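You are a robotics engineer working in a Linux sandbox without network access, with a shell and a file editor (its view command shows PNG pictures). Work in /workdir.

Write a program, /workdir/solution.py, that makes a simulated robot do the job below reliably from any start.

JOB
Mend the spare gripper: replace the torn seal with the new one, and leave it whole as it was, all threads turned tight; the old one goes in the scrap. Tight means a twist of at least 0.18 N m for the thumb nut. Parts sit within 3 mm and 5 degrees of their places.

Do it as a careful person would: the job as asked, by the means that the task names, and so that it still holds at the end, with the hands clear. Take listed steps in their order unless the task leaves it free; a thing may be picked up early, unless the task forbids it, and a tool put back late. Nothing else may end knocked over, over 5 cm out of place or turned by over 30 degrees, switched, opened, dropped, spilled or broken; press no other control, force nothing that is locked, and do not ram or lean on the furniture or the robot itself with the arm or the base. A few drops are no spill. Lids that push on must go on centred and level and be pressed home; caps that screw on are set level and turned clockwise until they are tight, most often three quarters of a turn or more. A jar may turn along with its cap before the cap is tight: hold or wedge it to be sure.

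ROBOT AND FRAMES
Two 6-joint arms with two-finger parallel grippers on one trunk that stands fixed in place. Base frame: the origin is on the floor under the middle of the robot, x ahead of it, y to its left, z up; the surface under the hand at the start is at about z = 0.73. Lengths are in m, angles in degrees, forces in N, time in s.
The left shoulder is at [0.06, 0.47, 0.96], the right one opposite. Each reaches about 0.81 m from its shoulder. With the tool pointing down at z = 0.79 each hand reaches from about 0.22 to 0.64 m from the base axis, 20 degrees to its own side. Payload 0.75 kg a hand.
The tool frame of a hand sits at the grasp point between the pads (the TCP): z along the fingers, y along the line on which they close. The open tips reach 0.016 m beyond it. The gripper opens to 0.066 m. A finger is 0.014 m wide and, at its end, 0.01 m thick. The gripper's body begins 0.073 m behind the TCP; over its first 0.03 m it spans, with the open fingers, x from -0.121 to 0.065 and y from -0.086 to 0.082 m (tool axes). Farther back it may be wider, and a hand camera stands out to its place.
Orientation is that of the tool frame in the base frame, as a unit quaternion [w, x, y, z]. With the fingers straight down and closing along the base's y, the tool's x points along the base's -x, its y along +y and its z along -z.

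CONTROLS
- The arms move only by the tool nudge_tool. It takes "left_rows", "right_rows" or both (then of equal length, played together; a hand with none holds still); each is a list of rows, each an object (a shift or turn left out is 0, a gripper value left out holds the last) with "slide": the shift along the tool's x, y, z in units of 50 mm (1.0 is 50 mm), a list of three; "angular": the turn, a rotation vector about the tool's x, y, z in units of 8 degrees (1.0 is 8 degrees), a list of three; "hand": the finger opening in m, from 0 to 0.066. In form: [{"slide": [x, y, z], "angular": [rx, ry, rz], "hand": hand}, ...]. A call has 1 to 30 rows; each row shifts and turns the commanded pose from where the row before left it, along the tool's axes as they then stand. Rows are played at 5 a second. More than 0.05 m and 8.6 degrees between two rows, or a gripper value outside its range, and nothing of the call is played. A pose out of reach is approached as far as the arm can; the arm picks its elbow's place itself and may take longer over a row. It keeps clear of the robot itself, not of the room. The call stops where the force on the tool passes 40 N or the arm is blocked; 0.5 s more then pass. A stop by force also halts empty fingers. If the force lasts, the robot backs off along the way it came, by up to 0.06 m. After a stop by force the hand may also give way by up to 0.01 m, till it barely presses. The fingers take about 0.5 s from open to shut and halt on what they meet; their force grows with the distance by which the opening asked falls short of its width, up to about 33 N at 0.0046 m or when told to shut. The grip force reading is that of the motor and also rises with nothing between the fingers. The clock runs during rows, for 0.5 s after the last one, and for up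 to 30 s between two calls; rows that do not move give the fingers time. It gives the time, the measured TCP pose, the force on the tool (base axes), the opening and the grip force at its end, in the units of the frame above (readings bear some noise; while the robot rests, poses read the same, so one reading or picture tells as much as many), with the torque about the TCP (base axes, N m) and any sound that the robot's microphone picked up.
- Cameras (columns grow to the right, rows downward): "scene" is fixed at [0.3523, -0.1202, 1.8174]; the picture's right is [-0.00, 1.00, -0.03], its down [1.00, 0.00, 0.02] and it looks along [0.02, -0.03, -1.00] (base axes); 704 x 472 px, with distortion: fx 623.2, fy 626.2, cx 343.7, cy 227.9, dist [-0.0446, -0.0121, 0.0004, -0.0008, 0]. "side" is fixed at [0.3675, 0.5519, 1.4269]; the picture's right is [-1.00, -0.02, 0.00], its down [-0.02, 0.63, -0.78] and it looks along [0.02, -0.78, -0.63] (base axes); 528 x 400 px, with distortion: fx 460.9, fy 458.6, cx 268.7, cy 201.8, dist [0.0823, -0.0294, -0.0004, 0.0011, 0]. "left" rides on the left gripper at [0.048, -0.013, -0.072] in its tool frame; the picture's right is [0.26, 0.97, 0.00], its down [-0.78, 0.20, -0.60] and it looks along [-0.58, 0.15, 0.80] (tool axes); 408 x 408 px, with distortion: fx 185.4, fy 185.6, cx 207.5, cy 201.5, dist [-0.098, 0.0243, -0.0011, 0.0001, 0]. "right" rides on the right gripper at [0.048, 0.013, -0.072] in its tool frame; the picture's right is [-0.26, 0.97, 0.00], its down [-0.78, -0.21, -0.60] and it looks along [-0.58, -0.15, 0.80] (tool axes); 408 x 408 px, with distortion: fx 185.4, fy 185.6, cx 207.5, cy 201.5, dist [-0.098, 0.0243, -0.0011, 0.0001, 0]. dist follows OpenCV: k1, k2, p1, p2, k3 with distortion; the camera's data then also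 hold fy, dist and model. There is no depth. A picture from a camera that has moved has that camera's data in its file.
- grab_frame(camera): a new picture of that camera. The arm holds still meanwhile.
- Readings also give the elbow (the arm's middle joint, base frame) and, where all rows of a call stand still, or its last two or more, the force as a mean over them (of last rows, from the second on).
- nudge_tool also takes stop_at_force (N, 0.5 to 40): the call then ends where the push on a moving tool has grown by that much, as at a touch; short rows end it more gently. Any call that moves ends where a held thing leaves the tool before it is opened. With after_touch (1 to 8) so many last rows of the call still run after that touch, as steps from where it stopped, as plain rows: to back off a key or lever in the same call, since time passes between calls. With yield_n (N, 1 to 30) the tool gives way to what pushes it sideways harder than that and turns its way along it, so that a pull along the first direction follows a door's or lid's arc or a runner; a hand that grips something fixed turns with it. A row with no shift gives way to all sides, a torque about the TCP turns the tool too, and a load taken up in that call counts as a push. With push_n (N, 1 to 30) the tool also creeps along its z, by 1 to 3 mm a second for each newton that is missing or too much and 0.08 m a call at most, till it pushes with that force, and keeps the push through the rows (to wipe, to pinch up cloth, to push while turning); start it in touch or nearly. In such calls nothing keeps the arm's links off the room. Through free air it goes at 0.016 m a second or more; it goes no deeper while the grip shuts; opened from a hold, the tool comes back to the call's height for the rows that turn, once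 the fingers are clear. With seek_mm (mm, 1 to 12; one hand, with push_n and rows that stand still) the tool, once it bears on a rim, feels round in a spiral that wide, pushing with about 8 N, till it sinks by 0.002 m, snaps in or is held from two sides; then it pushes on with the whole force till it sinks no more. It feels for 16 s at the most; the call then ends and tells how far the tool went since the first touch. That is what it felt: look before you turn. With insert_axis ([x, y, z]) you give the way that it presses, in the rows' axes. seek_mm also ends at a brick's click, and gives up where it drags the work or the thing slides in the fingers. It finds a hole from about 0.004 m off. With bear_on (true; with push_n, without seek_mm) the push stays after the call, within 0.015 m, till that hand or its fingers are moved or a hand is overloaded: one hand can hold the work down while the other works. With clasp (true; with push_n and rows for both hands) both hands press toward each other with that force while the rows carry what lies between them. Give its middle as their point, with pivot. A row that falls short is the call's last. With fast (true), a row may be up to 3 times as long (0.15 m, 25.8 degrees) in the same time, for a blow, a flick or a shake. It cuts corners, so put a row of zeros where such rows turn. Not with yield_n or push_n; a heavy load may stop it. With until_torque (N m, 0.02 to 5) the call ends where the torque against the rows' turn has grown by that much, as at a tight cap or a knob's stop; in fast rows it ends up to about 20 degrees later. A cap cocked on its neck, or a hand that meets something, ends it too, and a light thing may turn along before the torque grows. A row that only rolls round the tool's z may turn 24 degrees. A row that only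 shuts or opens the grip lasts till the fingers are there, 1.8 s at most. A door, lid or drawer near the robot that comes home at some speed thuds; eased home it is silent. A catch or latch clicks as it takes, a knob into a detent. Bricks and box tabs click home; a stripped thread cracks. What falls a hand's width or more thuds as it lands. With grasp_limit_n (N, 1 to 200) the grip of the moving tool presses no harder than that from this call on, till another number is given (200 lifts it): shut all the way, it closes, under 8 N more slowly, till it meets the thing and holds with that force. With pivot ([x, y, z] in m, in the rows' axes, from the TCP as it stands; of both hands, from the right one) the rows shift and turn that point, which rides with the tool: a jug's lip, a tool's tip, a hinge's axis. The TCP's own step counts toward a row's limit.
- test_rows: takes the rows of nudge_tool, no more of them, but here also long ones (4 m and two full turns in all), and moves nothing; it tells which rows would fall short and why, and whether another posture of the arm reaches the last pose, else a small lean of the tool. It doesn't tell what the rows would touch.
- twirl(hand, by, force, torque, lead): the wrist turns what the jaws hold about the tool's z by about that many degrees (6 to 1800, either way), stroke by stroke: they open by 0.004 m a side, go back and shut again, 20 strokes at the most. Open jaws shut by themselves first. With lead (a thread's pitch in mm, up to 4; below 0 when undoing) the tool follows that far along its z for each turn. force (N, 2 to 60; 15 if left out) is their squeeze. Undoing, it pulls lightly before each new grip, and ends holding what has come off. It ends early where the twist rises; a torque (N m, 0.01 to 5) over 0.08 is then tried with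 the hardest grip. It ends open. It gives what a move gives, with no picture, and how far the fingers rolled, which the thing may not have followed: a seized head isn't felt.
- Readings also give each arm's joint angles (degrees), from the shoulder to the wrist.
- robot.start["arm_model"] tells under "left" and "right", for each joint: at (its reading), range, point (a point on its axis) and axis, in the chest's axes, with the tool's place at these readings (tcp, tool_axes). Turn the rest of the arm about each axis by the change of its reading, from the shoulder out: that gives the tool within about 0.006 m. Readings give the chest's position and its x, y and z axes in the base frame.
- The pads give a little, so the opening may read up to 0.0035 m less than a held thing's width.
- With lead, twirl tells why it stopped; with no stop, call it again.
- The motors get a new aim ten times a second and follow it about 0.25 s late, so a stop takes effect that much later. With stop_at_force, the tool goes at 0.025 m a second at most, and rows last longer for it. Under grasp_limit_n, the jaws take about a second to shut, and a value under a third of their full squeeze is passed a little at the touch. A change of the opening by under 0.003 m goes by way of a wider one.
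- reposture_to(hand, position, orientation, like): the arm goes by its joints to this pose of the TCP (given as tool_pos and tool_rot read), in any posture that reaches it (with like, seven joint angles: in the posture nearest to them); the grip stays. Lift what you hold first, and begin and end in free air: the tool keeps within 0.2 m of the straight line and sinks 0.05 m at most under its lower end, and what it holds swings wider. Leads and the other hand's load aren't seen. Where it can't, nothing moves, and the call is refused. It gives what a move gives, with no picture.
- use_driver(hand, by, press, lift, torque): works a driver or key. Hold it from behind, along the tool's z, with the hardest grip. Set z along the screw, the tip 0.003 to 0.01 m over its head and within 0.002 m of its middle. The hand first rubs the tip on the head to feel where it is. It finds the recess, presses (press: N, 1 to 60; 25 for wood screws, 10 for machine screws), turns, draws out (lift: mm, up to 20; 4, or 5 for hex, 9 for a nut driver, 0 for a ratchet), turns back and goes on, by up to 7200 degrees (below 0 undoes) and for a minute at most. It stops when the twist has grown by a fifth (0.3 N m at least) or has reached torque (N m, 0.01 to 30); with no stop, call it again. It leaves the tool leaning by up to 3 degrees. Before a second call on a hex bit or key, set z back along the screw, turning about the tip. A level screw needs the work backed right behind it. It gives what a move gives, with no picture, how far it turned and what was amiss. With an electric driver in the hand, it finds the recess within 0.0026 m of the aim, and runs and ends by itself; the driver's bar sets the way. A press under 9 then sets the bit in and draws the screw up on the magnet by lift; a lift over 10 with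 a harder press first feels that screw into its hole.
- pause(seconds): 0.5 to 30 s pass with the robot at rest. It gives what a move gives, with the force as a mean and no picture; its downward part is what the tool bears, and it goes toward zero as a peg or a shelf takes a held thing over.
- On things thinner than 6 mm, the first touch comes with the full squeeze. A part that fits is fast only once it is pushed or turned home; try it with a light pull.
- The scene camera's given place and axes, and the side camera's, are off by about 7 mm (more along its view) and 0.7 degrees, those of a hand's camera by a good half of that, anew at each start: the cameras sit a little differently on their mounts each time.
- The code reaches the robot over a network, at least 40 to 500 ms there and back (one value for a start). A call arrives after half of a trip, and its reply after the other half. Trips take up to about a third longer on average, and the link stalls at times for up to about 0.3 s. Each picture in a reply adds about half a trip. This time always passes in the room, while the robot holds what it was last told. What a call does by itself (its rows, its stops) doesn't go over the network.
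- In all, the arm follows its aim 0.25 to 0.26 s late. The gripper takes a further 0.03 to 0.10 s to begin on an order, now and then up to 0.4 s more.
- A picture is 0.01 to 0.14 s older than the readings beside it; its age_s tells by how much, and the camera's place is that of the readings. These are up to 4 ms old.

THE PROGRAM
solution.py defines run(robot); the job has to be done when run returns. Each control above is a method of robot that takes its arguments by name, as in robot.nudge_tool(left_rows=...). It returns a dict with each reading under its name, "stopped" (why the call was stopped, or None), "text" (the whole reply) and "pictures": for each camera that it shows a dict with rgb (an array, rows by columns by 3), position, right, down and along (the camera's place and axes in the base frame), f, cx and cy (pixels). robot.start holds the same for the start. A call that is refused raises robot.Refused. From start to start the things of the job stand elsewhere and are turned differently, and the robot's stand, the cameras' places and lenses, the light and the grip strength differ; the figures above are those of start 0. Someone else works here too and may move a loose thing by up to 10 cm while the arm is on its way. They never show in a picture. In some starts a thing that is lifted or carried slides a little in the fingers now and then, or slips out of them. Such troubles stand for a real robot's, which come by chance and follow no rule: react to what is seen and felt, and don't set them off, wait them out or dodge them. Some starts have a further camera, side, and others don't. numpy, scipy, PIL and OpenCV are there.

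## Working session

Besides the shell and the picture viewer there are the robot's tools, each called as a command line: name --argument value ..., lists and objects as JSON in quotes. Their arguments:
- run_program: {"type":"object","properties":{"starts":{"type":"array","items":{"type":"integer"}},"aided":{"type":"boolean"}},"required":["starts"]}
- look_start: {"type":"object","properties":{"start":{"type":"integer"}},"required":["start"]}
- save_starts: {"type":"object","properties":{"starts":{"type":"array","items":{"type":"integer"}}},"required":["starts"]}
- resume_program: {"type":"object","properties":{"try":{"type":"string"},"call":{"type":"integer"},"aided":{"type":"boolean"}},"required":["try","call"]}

Start 0 reads:
time: 0.0
left_tool_pos: [0.2851, 0.0418, 1.0695]
left_tool_rot: [-0.004, 0.002, 1.0, 0.007]
left_wrist_force: [-0.9, 0.6, 0.2]
left_moment: [-0.03, -0.02, -0.03]
left_gripper_width: 0.0662
left_finger_force: 0.1
left_joint angles: [62.2, 28.8, 0.0, 46.7, 0.1, 105.5, 62.0]
left_elbow: [0.1537, 0.2965, 1.1946]
right_tool_pos: [0.275, -0.2223, 1.1307]
right_tool_rot: [-0.004, -0.002, 1.0, -0.004]
right_wrist_force: [-0.3, -0.3, -0.5]
right_moment: [0.01, 0.04, -0.03]
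right_gripper_width: 0.0662
right_finger_force: 0.0
right_joint angles: [49.0, -4.1, 0.0, 81.2, 0.1, 103.6, 48.8]
right_elbow: [0.0856, -0.4388, 1.2637]
chest position: [0.0, -0.0001, 0.9601]
chest axes: [[1.0, 0.0004, 0.0], [-0.0004, 1.0, 0.0], [0.0, 0.0, 1.0]]
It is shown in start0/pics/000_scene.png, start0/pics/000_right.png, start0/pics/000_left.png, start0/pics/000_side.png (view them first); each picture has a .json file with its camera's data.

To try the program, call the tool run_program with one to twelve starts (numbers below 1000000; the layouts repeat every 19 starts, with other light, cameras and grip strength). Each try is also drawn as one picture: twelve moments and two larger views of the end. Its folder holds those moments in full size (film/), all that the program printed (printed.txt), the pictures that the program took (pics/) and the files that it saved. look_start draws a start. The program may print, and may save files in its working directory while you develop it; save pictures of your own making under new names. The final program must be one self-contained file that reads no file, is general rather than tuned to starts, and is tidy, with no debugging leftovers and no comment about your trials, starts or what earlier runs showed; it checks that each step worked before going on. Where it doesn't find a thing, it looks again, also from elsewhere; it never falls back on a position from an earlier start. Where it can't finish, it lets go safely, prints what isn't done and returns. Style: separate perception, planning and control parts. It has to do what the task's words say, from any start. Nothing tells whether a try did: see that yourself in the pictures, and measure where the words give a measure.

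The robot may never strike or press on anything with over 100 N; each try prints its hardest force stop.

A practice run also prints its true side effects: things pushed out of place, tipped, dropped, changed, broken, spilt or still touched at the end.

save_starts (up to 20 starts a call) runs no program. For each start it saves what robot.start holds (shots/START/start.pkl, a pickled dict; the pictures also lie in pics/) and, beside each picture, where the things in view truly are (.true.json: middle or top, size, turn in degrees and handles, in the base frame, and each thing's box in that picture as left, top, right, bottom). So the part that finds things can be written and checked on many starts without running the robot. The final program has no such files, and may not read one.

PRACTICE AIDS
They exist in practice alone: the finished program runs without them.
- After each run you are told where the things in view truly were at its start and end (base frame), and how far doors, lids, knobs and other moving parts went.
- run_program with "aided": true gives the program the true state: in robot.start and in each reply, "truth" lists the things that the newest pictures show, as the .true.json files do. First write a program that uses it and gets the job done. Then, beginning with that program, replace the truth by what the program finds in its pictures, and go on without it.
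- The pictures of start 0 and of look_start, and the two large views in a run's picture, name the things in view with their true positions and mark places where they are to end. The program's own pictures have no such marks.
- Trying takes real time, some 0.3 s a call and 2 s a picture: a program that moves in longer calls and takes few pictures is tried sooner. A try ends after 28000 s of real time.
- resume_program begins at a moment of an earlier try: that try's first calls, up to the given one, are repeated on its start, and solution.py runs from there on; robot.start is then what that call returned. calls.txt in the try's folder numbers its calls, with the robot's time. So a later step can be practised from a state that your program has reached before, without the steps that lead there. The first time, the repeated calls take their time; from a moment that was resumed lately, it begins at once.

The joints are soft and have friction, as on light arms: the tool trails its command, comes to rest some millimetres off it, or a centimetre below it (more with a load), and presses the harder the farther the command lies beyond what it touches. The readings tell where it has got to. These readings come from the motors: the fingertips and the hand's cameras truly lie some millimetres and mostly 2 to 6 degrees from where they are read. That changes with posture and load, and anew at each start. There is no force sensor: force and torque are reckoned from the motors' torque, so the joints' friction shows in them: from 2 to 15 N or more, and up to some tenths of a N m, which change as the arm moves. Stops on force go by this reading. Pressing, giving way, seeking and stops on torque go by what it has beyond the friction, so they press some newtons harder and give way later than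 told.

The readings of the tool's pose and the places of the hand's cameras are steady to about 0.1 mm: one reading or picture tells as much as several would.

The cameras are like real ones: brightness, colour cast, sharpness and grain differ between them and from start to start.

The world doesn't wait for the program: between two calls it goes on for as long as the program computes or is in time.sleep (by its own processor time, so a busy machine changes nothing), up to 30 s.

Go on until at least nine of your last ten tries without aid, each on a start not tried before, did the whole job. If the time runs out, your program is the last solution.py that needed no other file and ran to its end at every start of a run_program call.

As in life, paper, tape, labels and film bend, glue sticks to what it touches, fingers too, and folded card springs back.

```bash
cd /workdir; ls -laR . | head -50; cat start0/pics/*.json; nproc; free -g; python3 -V; pip list 2>/dev/null
```

```text
.:
total 16
drwxr-xr-x  4 agent agent 4096 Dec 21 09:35 .
drwxr-xr-x 22 root  root  4096 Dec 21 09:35 ..
drwxr-xr-x  2 agent agent 4096 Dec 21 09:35 pics
drwxr-xr-x  3 agent agent 4096 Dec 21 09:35 start0

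./pics:
total 8
drwxr-xr-x 2 agent agent 4096 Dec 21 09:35 .
drwxr-xr-x 4 agent agent 4096 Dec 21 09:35 ..

./start0:
total 12
drwxr-xr-x 3 agent agent 4096 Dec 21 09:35 .
drwxr-xr-x 4 agent agent 4096 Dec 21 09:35 ..
drwxr-xr-x 2 agent agent 4096 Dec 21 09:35 pics

./start0/pics:
total 1108
drwxr-xr-x 2 agent agent   4096 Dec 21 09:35 .
drwxr-xr-x 3 agent agent   4096 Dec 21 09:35 ..
-rw-r--r-- 1 agent agent    275 Jan  1  1970 000_left.json
-rw-r--r-- 1 agent agent 199461 Jan  1  1970 000_left.png
-rw-r--r-- 1 agent agent    278 Jan  1  1970 000_right.json
-rw-r--r-- 1 agent agent 207895 Jan  1  1970 000_right.png
-rw-r--r-- 1 agent agent    281 Jan  1  1970 000_scene.json
-rw-r--r-- 1 agent agent 402359 Jan  1  1970 000_scene.png
-rw-r--r-- 1 agent agent    276 Jan  1  1970 000_side.json
-rw-r--r-- 1 agent agent 291069 Jan  1  1970 000_side.png
{"position": [0.2371, 0.0285, 1.1419], "right": [-0.2534, 0.9672, 0.0165], "down": [0.7813, 0.1946, 0.5931], "along": [0.5705, 0.1632, -0.805], "f": 185.4, "cx": 207.5, "cy": 201.5, "fy": 185.6, "dist": [-0.098, 0.0243, -0.0011, 0.0001, 0], "model": "radial", "age_s": 0.037}{"position": [0.2271, -0.2097, 1.2032], "right": [0.2513, 0.9679, -0.0101], "down": [0.7818, -0.1968, 0.5918], "along": [0.5707, -0.1566, -0.806], "f": 185.4, "cx": 207.5, "cy": 201.5, "fy": 185.6, "dist": [-0.098, 0.0243, -0.0011, 0.0001, 0], "model": "radial", "age_s": 0.039}{"position": [0.3523, -0.1202, 1.8174], "right": [-0.0004, 0.9995, -0.0331], "down": [0.9997, 0.0011, 0.0227], "along": [0.0227, -0.0331, -0.9992], "f": 623.2, "cx": 343.7, "cy": 227.9, "fy": 626.2, "dist": [-0.0446, -0.0121, 0.0004, -0.0008, 0], "model": "radial", "age_s": 0.027}{"position": [0.3675, 0.5519, 1.4269], "right": [-0.9997, -0.024, 0.0], "down": [-0.0151, 0.6291, -0.7772],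 "along": [0.0186, -0.777, -0.6293], "f": 460.9, "cx": 268.7, "cy": 201.8, "fy": 458.6, "dist": [0.0823, -0.0294, -0.0004, 0.0011, 0], "model": "radial", "age_s": 0.043}2
               total        used        free      shared  buff/cache   available
Mem:               3           0           3           0           0           3
Swap:              0           0           0
Python 3.13.15
```

View /workdir/start0/pics/000_scene.png

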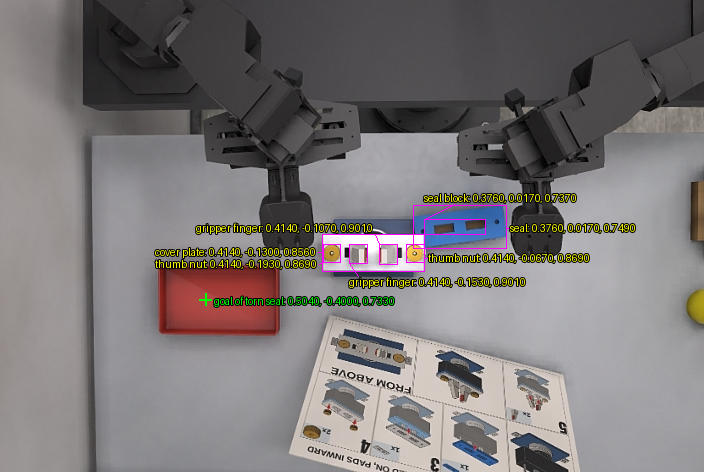

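View /workdir/start0/pics/000_right.png

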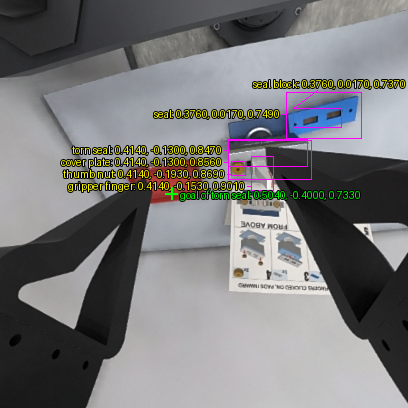

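View /workdir/start0/pics/000_left.png

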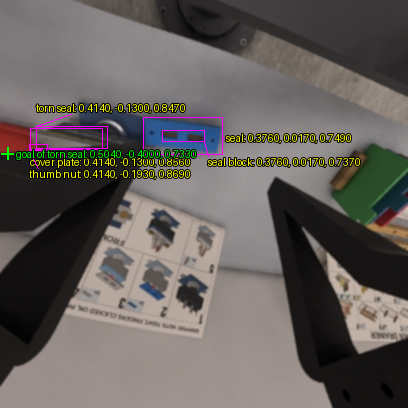

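View /workdir/start0/pics/000_side.png

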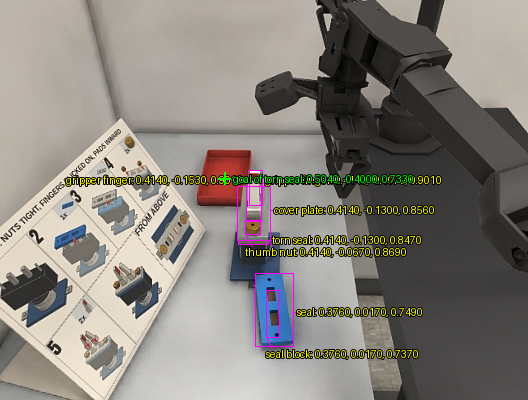

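save_starts --starts '[0,1,2,3,4,5,6,7,8,9,10,11,12,13,14,15,16,17,18]'

```text
shots/0: start.pkl, pics/000_scene.true.json, pics/000_right.true.json, pics/000_left.true.json, pics/000_side.true.json
shots/1: start.pkl, pics/000_scene.true.json, pics/000_right.true.json, pics/000_left.true.json, pics/000_side.true.json
shots/2: start.pkl, pics/000_scene.true.json, pics/000_right.true.json, pics/000_left.true.json, pics/000_side.true.json
shots/3: start.pkl, pics/000_scene.true.json, pics/000_right.true.json, pics/000_left.true.json, pics/000_side.true.json
shots/4: start.pkl, pics/000_scene.true.json, pics/000_right.true.json, pics/000_left.true.json, pics/000_side.true.json
shots/5: start.pkl, pics/000_scene.true.json, pics/000_right.true.json, pics/000_left.true.json, pics/000_side.true.json
shots/6: start.pkl, pics/000_scene.true.json, pics/000_right.true.json, pics/000_left.true.json, pics/000_side.true.json
shots/7: start.pkl, pics/000_scene.true.json, pics/000_right.true.json, pics/000_left.true.json, pics/000_side.true.json
shots/8: start.pkl, pics/000_scene.true.json, pics/000_right.true.json, pics/000_left.true.json, pics/000_side.true.json
shots/9: start.pkl, pics/000_scene.true.json, pics/000_right.true.json, pics/000_left.true.json, pics/000_side.true.json
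shots/10: start.pkl, pics/000_scene.true.json, pics/000_right.true.json, pics/000_left.true.json, pics/000_side.true.json
shots/11: start.pkl, pics/000_scene.true.json, pics/000_right.true.json, pics/000_left.true.json, pics/000_side.true.json
shots/12: start.pkl, pics/000_scene.true.json, pics/000_right.true.json, pics/000_left.true.json, pics/000_side.true.json
shots/13: start.pkl, pics/000_scene.true.json, pics/000_right.true.json, pics/000_left.true.json, pics/000_side.true.json
shots/14: start.pkl, pics/000_scene.true.json, pics/000_right.true.json, pics/000_left.true.json, pics/000_side.true.json
shots/15: start.pkl, pics/000_scene.true.json, pics/000_right.true.json, pics/000_left.true.json, pics/000_side.true.json
shots/16: start.pkl, pics/000_scene.true.json, pics/000_right.true.json, pics/000_left.true.json, pics/000_side.true.json
shots/17: start.pkl, pics/000_scene.true.json, pics/000_right.true.json, pics/000_left.true.json, pics/000_side.true.json
shots/18: start.pkl, pics/000_scene.true.json, pics/000_right.true.json, pics/000_left.true.json, pics/000_side.true.json
```

```bash
cd /workdir; ls -R shots/0; for f in shots/0/pics/*.true.json; do echo $f; cat $f; echo; done; python3 - <<'E'
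import pickle
s=pickle.load(open('shots/0/start.pkl','rb'))
for k,v in s.items():
    if k=='pictures':
        for c,p in v.items(): print(c,{a:(b.shape if a=='rgb' else b) for a,b in p.items()})
    else: print(k,':',v)
import numpy,scipy,cv2,PIL
print(numpy.__version__,scipy.__version__,cv2.__version__,PIL.__version__)
E
python3 -c "import matplotlib" ; python3 -c "import torch"; python3 -c "import sklearn"; python3 -c "import mujoco"; which gcc g++
```

```text
shots/0:
pics
start.pkl

shots/0/pics:
000_left.json
000_left.png
000_left.true.json
000_right.json
000_right.png
000_right.true.json
000_scene.json
000_scene.png
000_scene.true.json
000_side.json
000_side.png
000_side.true.json
shots/0/pics/000_left.true.json
{"time_s": 0.0, "things": [{"name": "seal", "centre": [0.376, 0.017, 0.749], "size": [0.154, 0.054, 0.01], "yaw": -83.0, "tilt": 0, "foot_top_z": [0.744, 0.754], "box": [143, 117, 222, 154]}, {"name": "cover plate", "centre": [0.414, -0.13, 0.856], "size": [0.156, 0.056, 0.009], "yaw": -90.0, "tilt": 0, "foot_top_z": [0.852, 0.861], "box": [30, 128, 102, 149]}, {"name": "thumb nut", "centre": [0.414, -0.067, 0.869], "size": [0.026, 0.025, 0.016], "yaw": -90.0, "tilt": 0, "foot_top_z": [0.861, 0.877]}, {"name": "gripper finger", "centre": [0.414, -0.107, 0.901], "size": [0.027, 0.026, 0.078], "yaw": -90.0, "tilt": 0, "foot_top_z": [0.862, 0.94]}, {"name": "thumb nut", "centre": [0.414, -0.193, 0.869], "size": [0.026, 0.025, 0.016], "yaw": -90.0, "tilt": 0, "foot_top_z": [0.861, 0.877], "box": [29, 144, 47, 150]}, {"name": "gripper finger", "centre": [0.414, -0.153, 0.901], "size": [0.027, 0.026, 0.078], "yaw": 90.0, "tilt": 0, "foot_top_z": [0.862, 0.94]}, {"name": "torn seal", "centre": [0.414, -0.13, 0.847], "size": [0.154, 0.054, 0.01], "yaw": -90.0, "tilt":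 0, "foot_top_z": [0.842, 0.852], "box": [36, 126, 107, 148]}, {"name": "scrap", "top": [0.504, -0.4, 0.733], "size": [0.2, 0.11], "yaw": -90.0}, {"name": "seal block", "centre": [0.376, 0.017, 0.737], "size": [0.12, 0.034, 0.014], "yaw": -83.0, "tilt": 0, "foot_top_z": [0.73, 0.744], "box": [162, 130, 204, 141]}]}
shots/0/pics/000_right.true.json
{"time_s": 0.0, "things": [{"name": "seal", "centre": [0.376, 0.017, 0.749], "size": [0.154, 0.054, 0.01], "yaw": -83.0, "tilt": 0, "foot_top_z": [0.744, 0.754], "box": [286, 92, 361, 138]}, {"name": "cover plate", "centre": [0.414, -0.13, 0.856], "size": [0.156, 0.056, 0.009], "yaw": -90.0, "tilt": 0, "foot_top_z": [0.852, 0.861], "box": [228, 140, 311, 179]}, {"name": "thumb nut", "centre": [0.414, -0.067, 0.869], "size": [0.026, 0.025, 0.016], "yaw": -90.0, "tilt": 0, "foot_top_z": [0.861, 0.877]}, {"name": "gripper finger", "centre": [0.414, -0.107, 0.901], "size": [0.027, 0.026, 0.078], "yaw": -90.0, "tilt": 0, "foot_top_z": [0.862, 0.94]}, {"name": "thumb nut", "centre": [0.414, -0.193, 0.869], "size": [0.026, 0.025, 0.016], "yaw": -90.0, "tilt": 0, "foot_top_z": [0.861, 0.877], "box": [231, 161, 245, 175]}, {"name": "gripper finger", "centre": [0.414, -0.153, 0.901], "size": [0.027, 0.026, 0.078], "yaw": 90.0, "tilt": 0, "foot_top_z": [0.862, 0.94], "box": [251, 156, 273, 190]}, {"name": "torn seal", "centre": [0.414, -0.13, 0.847], "size": [0.154, 0.054, 0.01], "yaw": -90.0, "tilt": 0, "foot_top_z": [0.842, 0.852], "box": [228, 139, 307, 166]}, {"name": "scrap", "top": [0.504, -0.4, 0.733], "size": [0.2, 0.11], "yaw": -90.0}, {"name": "seal block", "centre": [0.376, 0.017, 0.737], "size": [0.12, 0.034, 0.014], "yaw": -83.0, "tilt": 0, "foot_top_z": [0.73, 0.744], "box": [293, 108, 341, 127]}]}
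shots/0/pics/000_scene.true.json
{"time_s": 0.0, "things": [{"name": "seal", "centre": [0.376, 0.017, 0.749], "size": [0.154, 0.054, 0.01], "yaw": -83.0, "tilt": 0, "foot_top_z": [0.744, 0.754], "box": [413, 205, 506, 248]}, {"name": "cover plate", "centre": [0.414, -0.13, 0.856], "size": [0.156, 0.056, 0.009], "yaw": -90.0, "tilt": 0, "foot_top_z": [0.852, 0.861], "box": [322, 234, 424, 271]}, {"name": "thumb nut", "centre": [0.414, -0.067, 0.869], "size": [0.026, 0.025, 0.016], "yaw": -90.0, "tilt": 0, "foot_top_z": [0.861, 0.877], "box": [406, 244, 424, 262]}, {"name": "gripper finger", "centre": [0.414, -0.107, 0.901], "size": [0.027, 0.026, 0.078], "yaw": -90.0, "tilt": 0, "foot_top_z": [0.862, 0.94], "box": [379, 244, 397, 264]}, {"name": "thumb nut", "centre": [0.414, -0.193, 0.869], "size": [0.026, 0.025, 0.016], "yaw": -90.0, "tilt": 0, "foot_top_z": [0.861, 0.877], "box": [323, 244, 340, 262]}, {"name": "gripper finger", "centre": [0.414, -0.153, 0.901], "size": [0.027, 0.026, 0.078], "yaw": 90.0, "tilt": 0, "foot_top_z": [0.862, 0.94], "box": [349, 244, 367, 263]}, {"name": "torn seal", "centre": [0.414, -0.13, 0.847], "size": [0.154, 0.054, 0.01], "yaw": -90.0, "tilt": 0, "foot_top_z": [0.842, 0.852]}, {"name": "scrap", "top": [0.504, -0.4, 0.733], "size": [0.2, 0.11], "yaw": -90.0}, {"name": "seal block", "centre": [0.376, 0.017, 0.737], "size": [0.12, 0.034, 0.014], "yaw": -83.0, "tilt": 0, "foot_top_z": [0.73, 0.744], "box": [424, 219, 485, 234]}]}
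shots/0/pics/000_side.true.json
{"time_s": 0.0, "things": [{"name": "seal", "centre": [0.376, 0.017, 0.749], "size": [0.154, 0.054, 0.01], "yaw": -83.0, "tilt": 0, "foot_top_z": [0.744, 0.754], "box": [255, 273, 293, 346]}, {"name": "cover plate", "centre": [0.414, -0.13, 0.856], "size": [0.156, 0.056, 0.009], "yaw": -90.0, "tilt": 0, "foot_top_z": [0.852, 0.861], "box": [237, 186, 270, 240]}, {"name": "thumb nut", "centre": [0.414, -0.067, 0.869], "size": [0.026, 0.025, 0.016], "yaw": -90.0, "tilt": 0, "foot_top_z": [0.861, 0.877], "box": [245, 220, 260, 234]}, {"name": "gripper finger", "centre": [0.414, -0.107, 0.901], "size": [0.027, 0.026, 0.078], "yaw": -90.0, "tilt": 0, "foot_top_z": [0.862, 0.94], "box": [246, 180, 261, 221]}, {"name": "thumb nut", "centre": [0.414, -0.193, 0.869], "size": [0.026, 0.025, 0.016], "yaw": -90.0, "tilt": 0, "foot_top_z": [0.861, 0.877]}, {"name": "gripper finger", "centre": [0.414, -0.153, 0.901], "size": [0.027, 0.026, 0.078], "yaw": 90.0, "tilt": 0, "foot_top_z": [0.862, 0.94], "box": [249, 170, 262, 205]}, {"name": "torn seal", "centre": [0.414, -0.13, 0.847], "size": [0.154, 0.054, 0.01], "yaw": -90.0, "tilt": 0, "foot_top_z": [0.842, 0.852], "box": [238, 240, 268, 244]}, {"name": "scrap", "top": [0.504, -0.4, 0.733], "size": [0.2, 0.11], "yaw": -90.0}, {"name": "seal block", "centre": [0.376, 0.017, 0.737], "size": [0.12, 0.034, 0.014], "yaw": -83.0, "tilt": 0, "foot_top_z": [0.73, 0.744], "box": [266, 290, 279, 337]}]}
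stopped : None
text : time: 0.0
left_tool_pos: [0.2851, 0.0418, 1.0695]
left_tool_rot: [-0.004, 0.002, 1.0, 0.007]
left_wrist_force: [-0.9, 0.6, 0.2]
left_moment: [-0.03, -0.02, -0.03]
left_gripper_width: 0.0662
left_finger_force: 0.1
left_joint angles: [62.2, 28.8, 0.0, 46.7, 0.1, 105.5, 62.0]
left_elbow: [0.1537, 0.2965, 1.1946]
right_tool_pos: [0.275, -0.2223, 1.1307]
right_tool_rot: [-0.004, -0.002, 1.0, -0.004]
right_wrist_force: [-0.3, -0.3, -0.5]
right_moment: [0.01, 0.04, -0.03]
right_gripper_width: 0.0662
right_finger_force: 0.0
right_joint angles: [49.0, -4.1, 0.0, 81.2, 0.1, 103.6, 48.8]
right_elbow: [0.0856, -0.4388, 1.2637]
chest position: [0.0, -0.0001, 0.9601]
chest axes: [[1.0, 0.0004, 0.0], [-0.0004, 1.0, 0.0], [0.0, 0.0, 1.0]]
time : 0.0
left_tool_pos : [0.2851, 0.0418, 1.0695]
left_tool_rot : [-0.004, 0.002, 1.0, 0.007]
left_wrist_force : [-0.9, 0.6, 0.2]
left_moment : [-0.03, -0.02, -0.03]
left_gripper_width : 0.0662
left_finger_force : 0.1
left_joint angles : [62.2, 28.8, 0.0, 46.7, 0.1, 105.5, 62.0]
left_elbow : [0.1537, 0.2965, 1.1946]
right_tool_pos : [0.275, -0.2223, 1.1307]
right_tool_rot : [-0.004, -0.002, 1.0, -0.004]
right_wrist_force : [-0.3, -0.3, -0.5]
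right_moment : [0.01, 0.04, -0.03]
right_gripper_width : 0.0662
right_finger_force : 0.0
right_joint angles : [49.0, -4.1, 0.0, 81.2, 0.1, 103.6, 48.8]
right_elbow : [0.0856, -0.4388, 1.2637]
chest position : [0.0, -0.0001, 0.9601]
chest axes : [[1.0, 0.0004, 0.0], [-0.0004, 1.0, 0.0], [0.0, 0.0, 1.0]]
scene {'position': array([ 0.3523, -0.1202,  1.8174]), 'right': array([-4.000e-04,  9.995e-01, -3.310e-02]), 'down': array([0.9997, 0.0011, 0.0227]), 'along': array([ 0.0227, -0.0331, -0.9992]), 'f': 623.2, 'cx': 343.7, 'cy': 227.9, 'fy': 626.2, 'dist': array([-0.0446, -0.0121,  0.0004, -0.0008,  0.    ]), 'model': 'radial', 'age_s': 0.027, 'rgb': (472, 704, 3)}
right {'position': array([ 0.2271, -0.2097,  1.2032]), 'right': array([ 0.2513,  0.9679, -0.0101]), 'down': array([ 0.7818, -0.1968,  0.5918]), 'along': array([ 0.5707, -0.1566, -0.806 ]), 'f': 185.4, 'cx': 207.5, 'cy': 201.5, 'fy': 185.6, 'dist': array([-0.098 ,  0.0243, -0.0011,  0.0001,  0.    ]), 'model': 'radial', 'age_s': 0.039, 'rgb': (408, 408, 3)}
left {'position': array([0.2371, 0.0285, 1.1419]), 'right': array([-0.2534,  0.9672,  0.0165]), 'down': array([0.7813, 0.1946, 0.5931]), 'along': array([ 0.5705,  0.1632, -0.805 ]), 'f': 185.4, 'cx': 207.5, 'cy': 201.5, 'fy': 185.6, 'dist': array([-0.098 ,  0.0243, -0.0011,  0.0001,  0.    ]), 'model': 'radial', 'age_s': 0.037, 'rgb': (408, 408, 3)}
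side {'position': array([0.3675, 0.5519, 1.4269]), 'right': array([-0.9997, -0.024 ,  0.    ]), 'down': array([-0.0151,  0.6291, -0.7772]), 'along': array([ 0.0186, -0.777 , -0.6293]), 'f': 460.9, 'cx': 268.7, 'cy': 201.8, 'fy': 458.6, 'dist': array([ 0.0823, -0.0294, -0.0004,  0.0011,  0.    ]), 'model': 'radial', 'age_s': 0.043, 'rgb': (400, 528, 3)}
arm_model : {'left': {'at': [62.23, 28.82, 0.0, 46.73, 0.12, 105.45, 61.98], 'range': [[-175.0, 175.0], [-104.0, 70.0], [0.0, 0.0], [2.0, 178.0], [-175.0, 175.0], [-105.0, 126.0], [-175.0, 175.0]], 'point': [[0.06, 0.47, -0.0481], [0.06, 0.47, 0.0], [0.06, 0.47, 0.0], [0.1517, 0.2959, 0.2341], [0.2419, 0.1245, 0.284], [0.287, 0.0388, 0.309], [0.286, 0.0403, 0.2043]], 'axis': [[0.0, 0.0, -1.0], [0.8848, 0.4659, 0.0], [0.0, 0.0, 0.0], [0.8848, 0.4659, 0.0], [-0.4512, 0.8569, -0.2495], [0.8851, 0.4654, -0.0021], [0.01, -0.0146, 0.9998]], 'slides': [False, False, False, False, False, False, False], 'tcp': [0.2851, 0.0417, 0.1093], 'tool_axes': [[-0.9999, 0.0041, 0.0092], [0.0042, 0.9999, 0.0145], [-0.0092, 0.0146, -0.9999]]}, 'right': {'at': [49.01, -4.1, 0.0, 81.23, 0.11, 103.61, 48.8], 'range': [[-175.0, 175.0], [-104.0, 70.0], [0.0, 0.0], [2.0, 178.0], [-175.0, 175.0], [-105.0, 126.0], [-175.0, 175.0]], 'point': [[0.06, -0.47, -0.048], [0.06, -0.47, 0.0], [0.06, -0.47, 0.0], [0.0849, -0.4414, 0.3035], [0.2128, -0.2942, 0.3481], [0.2767, -0.2206, 0.3703], [0.2757, -0.2215, 0.2656]], 'axis': [[0.0, 0.0, 1.0], [-0.7548, 0.656, 0.0], [0.0, 0.0, 0.0], [-0.7548, 0.656, 0.0], [0.6395, 0.7358, 0.2228], [-0.7551, 0.6557, 0.0019], [-0.0098, -0.0085, -0.9999]], 'slides': [False, False, False, False, False, False, False], 'tcp': [0.2748, -0.2223, 0.1706], 'tool_axes': [[-1.0, -0.0033, 0.0091], [-0.0033, 1.0, -0.0085], [-0.0091, -0.0085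, -0.9999]]}}
2.3.5 1.16.1 4.12.0 12.3.0Traceback (most recent call last):
  File "<string>", line 1, in <module>
    import matplotlib
ModuleNotFoundError: No module named 'matplotlib'
Traceback (most recent call last):
  File "<string>", line 1, in <module>
    import torch
ModuleNotFoundError: No module named 'torch'
Traceback (most recent call last):
  File "<string>", line 1, in <module>
    import sklearn
ModuleNotFoundError: No module named 'sklearn'
which: no gcc in (/usr/local/sbin:/usr/local/bin:/usr/sbin:/usr/bin:/sbin:/bin)
which: no g++ in (/usr/local/sbin:/usr/local/bin:/usr/sbin:/usr/bin:/sbin:/bin)
```

```bash
cd /workdir; mkdir -p tmp; python3 - <<'E'
import pickle, json, glob, cv2, numpy as np
ims=[]
for i in range(19):
    s=pickle.load(open(f'shots/{i}/start.pkl','rb'))
    t={}
    for f in sorted(glob.glob(f'shots/{i}/pics/*.true.json')):
        for th in json.load(open(f))['things']:
            t[(th['name'],tuple(th.get('centre',th.get('top'))))]=th
    print(i, list(s['pictures']), 'scene',s['pictures']['scene']['position'], s['pictures']['scene']['rgb'].shape, s['pictures']['scene']['f'],'L',s['left_tool_pos'],'R',s['right_tool_pos'], s['chest position'])
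    for k,th in sorted(t.items()):
        print('    ',k,th['yaw'],th['size'])
    ims.append(cv2.resize(s['pictures']['scene']['rgb'][:,:,::-1],(528,354)))
ims.append(np.zeros_like(ims[0]))
cv2.imwrite('tmp/all_scene1.png',np.vstack([np.hstack(ims[r*3:r*3+3]) for r in range(3)]))
cv2.imwrite('tmp/all_scene2.png',np.vstack([np.hstack(ims[9+r*3:9+r*3+3]) for r in range(3)]))
E
```

```text
0 ['scene', 'right', 'left', 'side'] scene [ 0.3523 -0.1202  1.8174] (472, 704, 3) 623.2 L [0.2851, 0.0418, 1.0695] R [0.275, -0.2223, 1.1307] [0.0, -0.0001, 0.9601]
     ('cover plate', (0.414, -0.13, 0.856)) -90.0 [0.156, 0.056, 0.009]
     ('gripper finger', (0.414, -0.153, 0.901)) 90.0 [0.027, 0.026, 0.078]
     ('gripper finger', (0.414, -0.107, 0.901)) -90.0 [0.027, 0.026, 0.078]
     ('scrap', (0.504, -0.4, 0.733)) -90.0 [0.2, 0.11]
     ('seal', (0.376, 0.017, 0.749)) -83.0 [0.154, 0.054, 0.01]
     ('seal block', (0.376, 0.017, 0.737)) -83.0 [0.12, 0.034, 0.014]
     ('thumb nut', (0.414, -0.193, 0.869)) -90.0 [0.026, 0.025, 0.016]
     ('thumb nut', (0.414, -0.067, 0.869)) -90.0 [0.026, 0.025, 0.016]
     ('torn seal', (0.414, -0.13, 0.847)) -90.0 [0.154, 0.054, 0.01]
1 ['scene', 'right', 'left', 'side'] scene [-0.0727  0.5186  1.2926] (472, 704, 3) 599.4 L [0.3455, 0.0683, 1.0093] R [0.3214, -0.268, 1.1197] [0.0001, -0.0, 0.9602]
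     ('cover plate', (0.414, -0.13, 0.856)) -90.0 [0.156, 0.056, 0.009]
     ('garnish board', (0.349, 0.445, 0.803)) 0.0 [0.16, 0.006, 0.132]
     ('gripper finger', (0.414, -0.153, 0.901)) 90.0 [0.027, 0.026, 0.078]
     ('gripper finger', (0.414, -0.107, 0.901)) -90.0 [0.027, 0.026, 0.078]
     ('leaflet', (0.7, -0.045, 0.863)) -93.0 [0.42, 0.193, 0.265]
     ('scrap', (0.504, -0.4, 0.733)) -90.0 [0.2, 0.11]
     ('scrap tray', (0.504, -0.4, 0.745)) -90.0 [0.21, 0.12, 0.03]
     ('seal', (0.413, 0.12, 0.749)) -93.0 [0.154, 0.054, 0.01]
     ('seal block', (0.413, 0.12, 0.737)) -93.0 [0.12, 0.034, 0.014]
     ('thumb nut', (0.414, -0.193, 0.869)) -90.0 [0.026, 0.025, 0.016]
     ('thumb nut', (0.414, -0.067, 0.869)) -90.0 [0.026, 0.025, 0.016]
     ('torn seal', (0.414, -0.13, 0.847)) -90.0 [0.154, 0.054, 0.01]
2 ['scene', 'right', 'left', 'side'] scene [-0.2797  0.3658  1.1112] (472, 704, 3) 623.2 L [0.2858, -0.0307, 1.0074] R [0.2883, -0.3023, 1.1285] [0.0001, 0.0001, 0.9602]
     ('cover plate', (0.364, -0.18, 0.856)) -90.0 [0.156, 0.056, 0.009]
     ('gripper finger', (0.364, -0.203, 0.901)) 90.0 [0.027, 0.026, 0.078]
     ('gripper finger', (0.364, -0.157, 0.901)) -90.0 [0.027, 0.026, 0.078]
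     ('leaflet', (0.654, -0.135, 0.863)) -85.0 [0.42, 0.193, 0.265]
     ('scrap', (0.454, -0.45, 0.733)) -90.0 [0.2, 0.11]
     ('scrap tray', (0.454, -0.45, 0.745)) -90.0 [0.21, 0.12, 0.03]
     ('seal', (0.375, 0.037, 0.749)) -87.0 [0.154, 0.054, 0.01]
     ('seal block', (0.375, 0.037, 0.737)) -87.0 [0.12, 0.034, 0.014]
     ('thumb nut', (0.364, -0.243, 0.869)) -90.0 [0.026, 0.025, 0.016]
     ('thumb nut', (0.364, -0.117, 0.869)) -90.0 [0.026, 0.025, 0.016]
     ('torn seal', (0.364, -0.18, 0.847)) -90.0 [0.154, 0.054, 0.01]
3 ['scene', 'right', 'left', 'side'] scene [0.0774 0.894  1.3119] (472, 704, 3) 623.2 L [0.3956, 0.4699, 1.0351] R [0.2971, -0.3481, 1.12] [0.0001, -0.0002, 0.9602]
     ('beaker', (0.464, 0.395, 0.771)) 90.0 [0.06, 0.058, 0.082]
     ('beaker', (0.464, 0.495, 0.771)) 90.0 [0.06, 0.058, 0.082]
     ('board block', (0.299, 0.44, 0.743)) -90.0 [0.14, 0.1, 0.026]
     ('cover plate', (0.364, -0.18, 0.856)) -90.0 [0.156, 0.056, 0.009]
     ('garnish board', (0.299, 0.395, 0.803)) 0.0 [0.16, 0.006, 0.132]
     ('garnish board', (0.299, 0.44, 0.803)) 0.0 [0.16, 0.006, 0.132]
     ('garnish board', (0.299, 0.485, 0.803)) 0.0 [0.16, 0.006, 0.132]
     ('gripper finger', (0.364, -0.203, 0.901)) 90.0 [0.027, 0.026, 0.078]
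     ('gripper finger', (0.364, -0.157, 0.901)) -90.0 [0.027, 0.026, 0.078]
     ('leaflet', (0.663, 0.74, 0.863)) -90.0 [0.42, 0.193, 0.265]
     ('scrap', (0.454, -0.45, 0.733)) -90.0 [0.2, 0.11]
     ('scrap tray', (0.454, -0.45, 0.745)) -90.0 [0.21, 0.12, 0.03]
     ('seal', (0.303, 0.013, 0.749)) -54.0 [0.154, 0.054, 0.01]
     ('thumb nut', (0.364, -0.243, 0.869)) -90.0 [0.026, 0.025, 0.016]
     ('thumb nut', (0.364, -0.117, 0.869)) -90.0 [0.026, 0.025, 0.016]
     ('torn seal', (0.364, -0.18, 0.847)) -90.0 [0.154, 0.054, 0.01]
4 ['scene', 'right', 'left', 'side'] scene [-0.0843  0.5563  1.2148] (472, 704, 3) 622.4 L [0.3495, 0.0396, 1.0078] R [0.3737, -0.2744, 1.0829] [0.0, 0.0, 0.9601]
     ('cover plate', (0.414, -0.13, 0.856)) -90.0 [0.156, 0.056, 0.009]
     ('gripper finger', (0.414, -0.153, 0.901)) 90.0 [0.027, 0.026, 0.078]
     ('gripper finger', (0.414, -0.107, 0.901)) -90.0 [0.027, 0.026, 0.078]
     ('leaflet', (0.675, -0.042, 0.863)) -86.0 [0.42, 0.193, 0.265]
     ('scrap', (0.504, -0.4, 0.733)) -90.0 [0.2, 0.11]
     ('scrap tray', (0.504, -0.4, 0.745)) -90.0 [0.21, 0.12, 0.03]
     ('seal', (0.396, 0.103, 0.749)) -78.0 [0.154, 0.054, 0.01]
     ('seal block', (0.396, 0.103, 0.737)) -78.0 [0.12, 0.034, 0.014]
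     ('thumb nut', (0.414, -0.193, 0.869)) -90.0 [0.026, 0.025, 0.016]
     ('thumb nut', (0.414, -0.067, 0.869)) -90.0 [0.026, 0.025, 0.016]
     ('torn seal', (0.414, -0.13, 0.847)) -90.0 [0.154, 0.054, 0.01]
5 ['scene', 'right', 'left', 'side'] scene [-0.1258 -0.0049  1.4946] (472, 704, 3) 340.0 L [0.287, 0.0308, 1.0694] R [0.2817, -0.2144, 1.1398] [0.0001, -0.0001, 0.96]
     ('cover plate', (0.414, -0.13, 0.856)) -90.0 [0.156, 0.056, 0.009]
     ('gripper finger', (0.414, -0.153, 0.901)) 90.0 [0.027, 0.026, 0.078]
     ('gripper finger', (0.414, -0.107, 0.901)) -90.0 [0.027, 0.026, 0.078]
     ('scrap', (0.504, -0.4, 0.733)) -90.0 [0.2, 0.11]
     ('seal', (0.558, 0.114, 0.749)) -92.0 [0.154, 0.054, 0.01]
     ('seal block', (0.558, 0.114, 0.737)) -92.0 [0.12, 0.034, 0.014]
     ('thumb nut', (0.414, -0.193, 0.869)) -90.0 [0.026, 0.025, 0.016]
     ('thumb nut', (0.414, -0.067, 0.869)) -90.0 [0.026, 0.025, 0.016]
     ('torn seal', (0.414, -0.13, 0.847)) -90.0 [0.154, 0.054, 0.01]
6 ['scene', 'right', 'left', 'side'] scene [0.6189 0.561  1.2898] (472, 704, 3) 571.4 L [0.2859, 0.0385, 1.0739] R [0.3978, -0.3249, 1.037] [0.0, 0.0001, 0.96]
     ('cover plate', (0.414, -0.13, 0.856)) -90.0 [0.156, 0.056, 0.009]
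     ('gripper finger', (0.414, -0.153, 0.901)) 90.0 [0.027, 0.026, 0.078]
     ('gripper finger', (0.414, -0.107, 0.901)) -90.0 [0.027, 0.026, 0.078]
     ('leaflet', (0.704, -0.164, 0.863)) -93.0 [0.42, 0.193, 0.265]
     ('scrap', (0.504, -0.4, 0.733)) -90.0 [0.2, 0.11]
     ('scrap tray', (0.504, -0.4, 0.745)) -90.0 [0.21, 0.12, 0.03]
     ('seal', (0.378, 0.046, 0.749)) -55.0 [0.154, 0.054, 0.01]
     ('seal block', (0.378, 0.046, 0.737)) -55.0 [0.12, 0.034, 0.014]
     ('thumb nut', (0.414, -0.193, 0.869)) -90.0 [0.026, 0.025, 0.016]
     ('thumb nut', (0.414, -0.067, 0.869)) -90.0 [0.026, 0.025, 0.016]
     ('torn seal', (0.414, -0.13, 0.847)) -90.0 [0.154, 0.054, 0.01]
7 ['scene', 'right', 'left', 'side'] scene [-0.2275  0.3894  1.186 ] (472, 704, 3) 623.2 L [0.2876, -0.0128, 1.0086] R [0.3858, -0.3253, 1.106] [0.0001, 0.0001, 0.96]
     ('cover plate', (0.364, -0.13, 0.856)) -90.0 [0.156, 0.056, 0.009]
     ('gripper finger', (0.364, -0.153, 0.901)) 90.0 [0.027, 0.026, 0.078]
     ('gripper finger', (0.364, -0.107, 0.901)) -90.0 [0.027, 0.026, 0.078]
     ('leaflet', (0.663, -0.054, 0.863)) -91.0 [0.42, 0.193, 0.265]
     ('scrap', (0.454, -0.4, 0.733)) -90.0 [0.2, 0.11]
     ('scrap tray', (0.454, -0.4, 0.745)) -90.0 [0.21, 0.12, 0.03]
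     ('seal', (0.496, 0.031, 0.749)) -80.0 [0.154, 0.054, 0.01]
     ('seal block', (0.496, 0.031, 0.737)) -80.0 [0.12, 0.034, 0.014]
     ('thumb nut', (0.364, -0.193, 0.869)) -90.0 [0.026, 0.025, 0.016]
     ('thumb nut', (0.364, -0.067, 0.869)) -90.0 [0.026, 0.025, 0.016]
     ('torn seal', (0.364, -0.13, 0.847)) -90.0 [0.154, 0.054, 0.01]
8 ['scene', 'right', 'left', 'side'] scene [-0.1591  0.4921  1.0772] (472, 704, 3) 623.2 L [0.2872, 0.0239, 1.0767] R [0.3851, -0.337, 1.0949] [0.0, -0.0001, 0.9599]
     ('cover plate', (0.414, -0.13, 0.856)) -90.0 [0.156, 0.056, 0.009]
     ('gripper finger', (0.414, -0.153, 0.901)) 90.0 [0.027, 0.026, 0.078]
     ('gripper finger', (0.414, -0.107, 0.901)) -90.0 [0.027, 0.026, 0.078]
     ('scrap', (0.389, -0.281, 0.733)) -21.0 [0.2, 0.11]
     ('scrap tray', (0.389, -0.281, 0.745)) -21.0 [0.21, 0.12, 0.03]
     ('seal', (0.448, 0.038, 0.749)) -63.0 [0.154, 0.054, 0.01]
     ('seal block', (0.448, 0.038, 0.737)) -63.0 [0.12, 0.034, 0.014]
     ('thumb nut', (0.414, -0.193, 0.869)) -90.0 [0.026, 0.025, 0.016]
     ('thumb nut', (0.414, -0.067, 0.869)) -90.0 [0.026, 0.025, 0.016]
     ('torn seal', (0.414, -0.13, 0.847)) -90.0 [0.154, 0.054, 0.01]
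9 ['scene', 'right', 'left', 'side'] scene [-0.1891  0.5068  1.1443] (472, 704, 3) 623.2 L [0.2847, 0.0475, 1.0582] R [0.3188, -0.3302, 1.0928] [-0.0, -0.0001, 0.9601]
     ('cover plate', (0.414, -0.13, 0.856)) -90.0 [0.156, 0.056, 0.009]
     ('gripper finger', (0.414, -0.153, 0.901)) 90.0 [0.027, 0.026, 0.078]
     ('gripper finger', (0.414, -0.107, 0.901)) -90.0 [0.027, 0.026, 0.078]
     ('scrap', (0.504, -0.4, 0.733)) -90.0 [0.2, 0.11]
     ('scrap tray', (0.504, -0.4, 0.745)) -90.0 [0.21, 0.12, 0.03]
     ('seal', (0.362, 0.076, 0.749)) -78.0 [0.154, 0.054, 0.01]
     ('seal block', (0.362, 0.076, 0.737)) -78.0 [0.12, 0.034, 0.014]
     ('thumb nut', (0.414, -0.193, 0.869)) -90.0 [0.026, 0.025, 0.016]
     ('thumb nut', (0.414, -0.067, 0.869)) -90.0 [0.026, 0.025, 0.016]
     ('torn seal', (0.414, -0.13, 0.847)) -90.0 [0.154, 0.054, 0.01]
10 ['scene', 'right', 'left', 'side'] scene [-0.5404  0.608   1.2987] (472, 704, 3) 623.2 L [0.2879, 0.0033, 1.0087] R [0.3623, -0.3512, 1.0961] [0.0001, 0.0002, 0.9602]
     ('cover plate', (0.364, -0.13, 0.856)) -90.0 [0.156, 0.056, 0.009]
     ('gripper finger', (0.364, -0.153, 0.901)) 90.0 [0.027, 0.026, 0.078]
     ('gripper finger', (0.364, -0.107, 0.901)) -90.0 [0.027, 0.026, 0.078]
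     ('leaflet', (0.638, -0.074, 0.863)) -87.0 [0.42, 0.193, 0.265]
     ('scrap', (0.454, -0.4, 0.733)) -90.0 [0.2, 0.11]
     ('scrap tray', (0.454, -0.4, 0.745)) -90.0 [0.21, 0.12, 0.03]
     ('seal', (0.369, 0.078, 0.749)) -100.0 [0.154, 0.054, 0.01]
     ('seal block', (0.369, 0.078, 0.737)) -100.0 [0.12, 0.034, 0.014]
     ('thumb nut', (0.364, -0.193, 0.869)) -90.0 [0.026, 0.025, 0.016]
     ('thumb nut', (0.364, -0.067, 0.869)) -90.0 [0.026, 0.025, 0.016]
     ('torn seal', (0.364, -0.13, 0.847)) -90.0 [0.154, 0.054, 0.01]
11 ['scene', 'right', 'left', 'side'] scene [-0.2867  0.402   1.1146] (472, 704, 3) 623.2 L [0.3516, 0.02, 1.0086] R [0.3885, -0.3319, 1.0483] [0.0, 0.0, 0.96]
     ('cover plate', (0.364, -0.13, 0.856)) -90.0 [0.156, 0.056, 0.009]
     ('gripper finger', (0.364, -0.153, 0.901)) 90.0 [0.027, 0.026, 0.078]
     ('gripper finger', (0.364, -0.107, 0.901)) -90.0 [0.027, 0.026, 0.078]
     ('leaflet', (0.636, -0.017, 0.863)) -83.0 [0.42, 0.193, 0.265]
     ('scrap', (0.454, -0.4, 0.733)) -90.0 [0.2, 0.11]
     ('scrap tray', (0.454, -0.4, 0.745)) -90.0 [0.21, 0.12, 0.03]
     ('seal', (0.324, 0.02, 0.749)) -110.0 [0.154, 0.054, 0.01]
     ('seal block', (0.324, 0.02, 0.737)) -110.0 [0.12, 0.034, 0.014]
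     ('thumb nut', (0.364, -0.193, 0.869)) -90.0 [0.026, 0.025, 0.016]
     ('thumb nut', (0.364, -0.067, 0.869)) -90.0 [0.026, 0.025, 0.016]
     ('torn seal', (0.364, -0.13, 0.847)) -90.0 [0.154, 0.054, 0.01]
12 ['scene', 'right', 'left', 'side'] scene [-0.1079  0.5626  1.2433] (472, 704, 3) 601.3 L [0.2864, 0.0365, 1.0378] R [0.4152, -0.4247, 1.0428] [-0.0, -0.0, 0.9601]
     ('cover plate', (0.364, -0.13, 0.856)) -90.0 [0.156, 0.056, 0.009]
     ('gripper finger', (0.364, -0.153, 0.901)) 90.0 [0.027, 0.026, 0.078]
     ('gripper finger', (0.364, -0.107, 0.901)) -90.0 [0.027, 0.026, 0.078]
     ('leaflet', (0.645, -0.199, 0.863)) -87.0 [0.42, 0.193, 0.265]
     ('scrap', (0.454, -0.4, 0.733)) -90.0 [0.2, 0.11]
     ('scrap tray', (0.454, -0.4, 0.745)) -90.0 [0.21, 0.12, 0.03]
     ('seal', (0.354, 0.119, 0.749)) -78.0 [0.154, 0.054, 0.01]
     ('seal block', (0.354, 0.119, 0.737)) -78.0 [0.12, 0.034, 0.014]
     ('thumb nut', (0.364, -0.193, 0.869)) -90.0 [0.026, 0.025, 0.016]
     ('thumb nut', (0.364, -0.067, 0.869)) -90.0 [0.026, 0.025, 0.016]
     ('torn seal', (0.364, -0.13, 0.847)) -90.0 [0.154, 0.054, 0.01]
13 ['scene', 'right', 'left', 'side'] scene [0.654  0.6476 1.1527] (472, 704, 3) 553.0 L [0.2873, 0.0236, 1.0446] R [0.3335, -0.2525, 1.1115] [-0.0, 0.0001, 0.9601]
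     ('cover plate', (0.414, -0.13, 0.856)) -90.0 [0.156, 0.056, 0.009]
     ('gripper finger', (0.414, -0.153, 0.901)) 90.0 [0.027, 0.026, 0.078]
     ('gripper finger', (0.414, -0.107, 0.901)) -90.0 [0.027, 0.026, 0.078]
     ('scrap', (0.504, -0.4, 0.733)) -90.0 [0.2, 0.11]
     ('scrap tray', (0.504, -0.4, 0.745)) -90.0 [0.21, 0.12, 0.03]
     ('seal', (0.469, 0.1, 0.749)) -60.0 [0.154, 0.054, 0.01]
     ('seal block', (0.469, 0.1, 0.737)) -60.0 [0.12, 0.034, 0.014]
     ('thumb nut', (0.414, -0.193, 0.869)) -90.0 [0.026, 0.025, 0.016]
     ('thumb nut', (0.414, -0.067, 0.869)) -90.0 [0.026, 0.025, 0.016]
     ('torn seal', (0.414, -0.13, 0.847)) -90.0 [0.154, 0.054, 0.01]
14 ['scene', 'right', 'left', 'side'] scene [-0.1069  0.5366  1.1805] (472, 704, 3) 560.8 L [0.3526, 0.0096, 1.0087] R [0.3646, -0.3232, 1.0736] [-0.0, -0.0, 0.9599]
     ('cover plate', (0.414, -0.13, 0.856)) -90.0 [0.156, 0.056, 0.009]
     ('gripper finger', (0.414, -0.153, 0.901)) 90.0 [0.027, 0.026, 0.078]
     ('gripper finger', (0.414, -0.107, 0.901)) -90.0 [0.027, 0.026, 0.078]
     ('leaflet', (0.708, -0.166, 0.863)) -86.0 [0.42, 0.193, 0.265]
     ('scrap', (0.504, -0.4, 0.733)) -90.0 [0.2, 0.11]
     ('scrap tray', (0.504, -0.4, 0.745)) -90.0 [0.21, 0.12, 0.03]
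     ('seal', (0.372, 0.09, 0.749)) -115.0 [0.154, 0.054, 0.01]
     ('seal block', (0.372, 0.09, 0.737)) -115.0 [0.12, 0.034, 0.014]
     ('thumb nut', (0.414, -0.193, 0.869)) -90.0 [0.026, 0.025, 0.016]
     ('thumb nut', (0.414, -0.067, 0.869)) -90.0 [0.026, 0.025, 0.016]
     ('torn seal', (0.414, -0.13, 0.847)) -90.0 [0.154, 0.054, 0.01]
15 ['scene', 'right', 'left', 'side'] scene [-0.2722  1.2839  1.3577] (472, 704, 3) 623.2 L [0.348, 0.0542, 1.0083] R [0.4614, -0.3789, 1.0343] [0.0001, -0.0001, 0.96]
     ('cover plate', (0.414, -0.13, 0.856)) -90.0 [0.156, 0.056, 0.009]
     ('garnish board', (0.349, 0.445, 0.803)) 0.0 [0.16, 0.006, 0.132]
     ('gripper finger', (0.414, -0.153, 0.901)) 90.0 [0.027, 0.026, 0.078]
     ('gripper finger', (0.414, -0.107, 0.901)) -90.0 [0.027, 0.026, 0.078]
     ('leaflet', (0.682, -0.028, 0.863)) -92.0 [0.42, 0.193, 0.265]
     ('scrap', (0.504, -0.4, 0.733)) -90.0 [0.2, 0.11]
     ('scrap tray', (0.504, -0.4, 0.745)) -90.0 [0.21, 0.12, 0.03]
     ('seal', (0.373, 0.084, 0.749)) -66.0 [0.154, 0.054, 0.01]
     ('seal block', (0.373, 0.084, 0.737)) -66.0 [0.12, 0.034, 0.014]
     ('thumb nut', (0.414, -0.193, 0.869)) -90.0 [0.026, 0.025, 0.016]
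     ('thumb nut', (0.414, -0.067, 0.869)) -90.0 [0.026, 0.025, 0.016]
     ('torn seal', (0.414, -0.13, 0.847)) -90.0 [0.154, 0.054, 0.01]
16 ['scene', 'right', 'left', 'side'] scene [0.16  0.666 1.139] (472, 704, 3) 623.2 L [0.3521, 0.0161, 1.008] R [0.3697, -0.3303, 1.1227] [0.0001, -0.0001, 0.96]
     ('cover plate', (0.414, -0.13, 0.856)) -90.0 [0.156, 0.056, 0.009]
     ('gripper finger', (0.414, -0.153, 0.901)) 90.0 [0.027, 0.026, 0.078]
     ('gripper finger', (0.414, -0.107, 0.901)) -90.0 [0.027, 0.026, 0.078]
     ('leaflet', (0.716, -0.101, 0.863)) -87.0 [0.42, 0.193, 0.265]
     ('scrap', (0.504, -0.4, 0.733)) -90.0 [0.2, 0.11]
     ('scrap tray', (0.504, -0.4, 0.745)) -90.0 [0.21, 0.12, 0.03]
     ('seal', (0.509, 0.111, 0.749)) -89.0 [0.154, 0.054, 0.01]
     ('seal block', (0.509, 0.111, 0.737)) -89.0 [0.12, 0.034, 0.014]
     ('thumb nut', (0.414, -0.193, 0.869)) -90.0 [0.026, 0.025, 0.016]
     ('thumb nut', (0.414, -0.067, 0.869)) -90.0 [0.026, 0.025, 0.016]
     ('torn seal', (0.414, -0.13, 0.847)) -90.0 [0.154, 0.054, 0.01]
17 ['scene', 'right', 'left', 'side'] scene [-0.233   0.3226  1.2546] (472, 704, 3) 623.2 L [0.352, 0.0111, 1.0085] R [0.3403, -0.2429, 1.1005] [-0.0001, 0.0, 0.9599]
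     ('cover plate', (0.414, -0.13, 0.856)) -90.0 [0.156, 0.056, 0.009]
     ('gripper finger', (0.414, -0.153, 0.901)) 90.0 [0.027, 0.026, 0.078]
     ('gripper finger', (0.414, -0.107, 0.901)) -90.0 [0.027, 0.026, 0.078]
     ('leaflet', (0.687, -0.105, 0.863)) -81.0 [0.42, 0.193, 0.265]
     ('scrap', (0.363, -0.274, 0.733)) 144.0 [0.2, 0.11]
     ('scrap tray', (0.363, -0.274, 0.745)) 144.0 [0.21, 0.12, 0.03]
     ('seal', (0.479, 0.078, 0.749)) -113.0 [0.154, 0.054, 0.01]
     ('seal block', (0.479, 0.078, 0.737)) -113.0 [0.12, 0.034, 0.014]
     ('thumb nut', (0.414, -0.193, 0.869)) -90.0 [0.026, 0.025, 0.016]
     ('thumb nut', (0.414, -0.067, 0.869)) -90.0 [0.026, 0.025, 0.016]
     ('torn seal', (0.414, -0.13, 0.847)) -90.0 [0.154, 0.054, 0.01]
18 ['scene', 'right', 'left', 'side'] scene [-0.6014  0.8315  1.4074] (472, 704, 3) 623.2 L [0.3953, 0.4695, 1.0616] R [0.3132, -0.3446, 1.067] [-0.0, -0.0, 0.9601]
     ('beaker', (0.464, 0.395, 0.771)) 90.0 [0.06, 0.058, 0.082]
     ('beaker', (0.464, 0.495, 0.771)) 90.0 [0.06, 0.058, 0.082]
     ('board block', (0.299, 0.44, 0.743)) -90.0 [0.14, 0.1, 0.026]
     ('cover plate', (0.364, -0.18, 0.856)) -90.0 [0.156, 0.056, 0.009]
     ('garnish board', (0.299, 0.395, 0.803)) 0.0 [0.16, 0.006, 0.132]
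     ('garnish board', (0.299, 0.44, 0.803)) 0.0 [0.16, 0.006, 0.132]
     ('garnish board', (0.299, 0.485, 0.803)) 0.0 [0.16, 0.006, 0.132]
     ('gripper finger', (0.364, -0.203, 0.901)) 90.0 [0.027, 0.026, 0.078]
     ('gripper finger', (0.364, -0.157, 0.901)) -90.0 [0.027, 0.026, 0.078]
     ('leaflet', (0.663, 0.74, 0.863)) -90.0 [0.42, 0.193, 0.265]
     ('scrap', (0.454, -0.45, 0.733)) -90.0 [0.2, 0.11]
     ('scrap tray', (0.454, -0.45, 0.745)) -90.0 [0.21, 0.12, 0.03]
     ('seal', (0.415, 0.107, 0.749)) -129.0 [0.154, 0.054, 0.01]
     ('thumb nut', (0.364, -0.243, 0.869)) -90.0 [0.026, 0.025, 0.016]
     ('thumb nut', (0.364, -0.117, 0.869)) -90.0 [0.026, 0.025, 0.016]
     ('torn seal', (0.364, -0.18, 0.847)) -90.0 [0.154, 0.054, 0.01]
```

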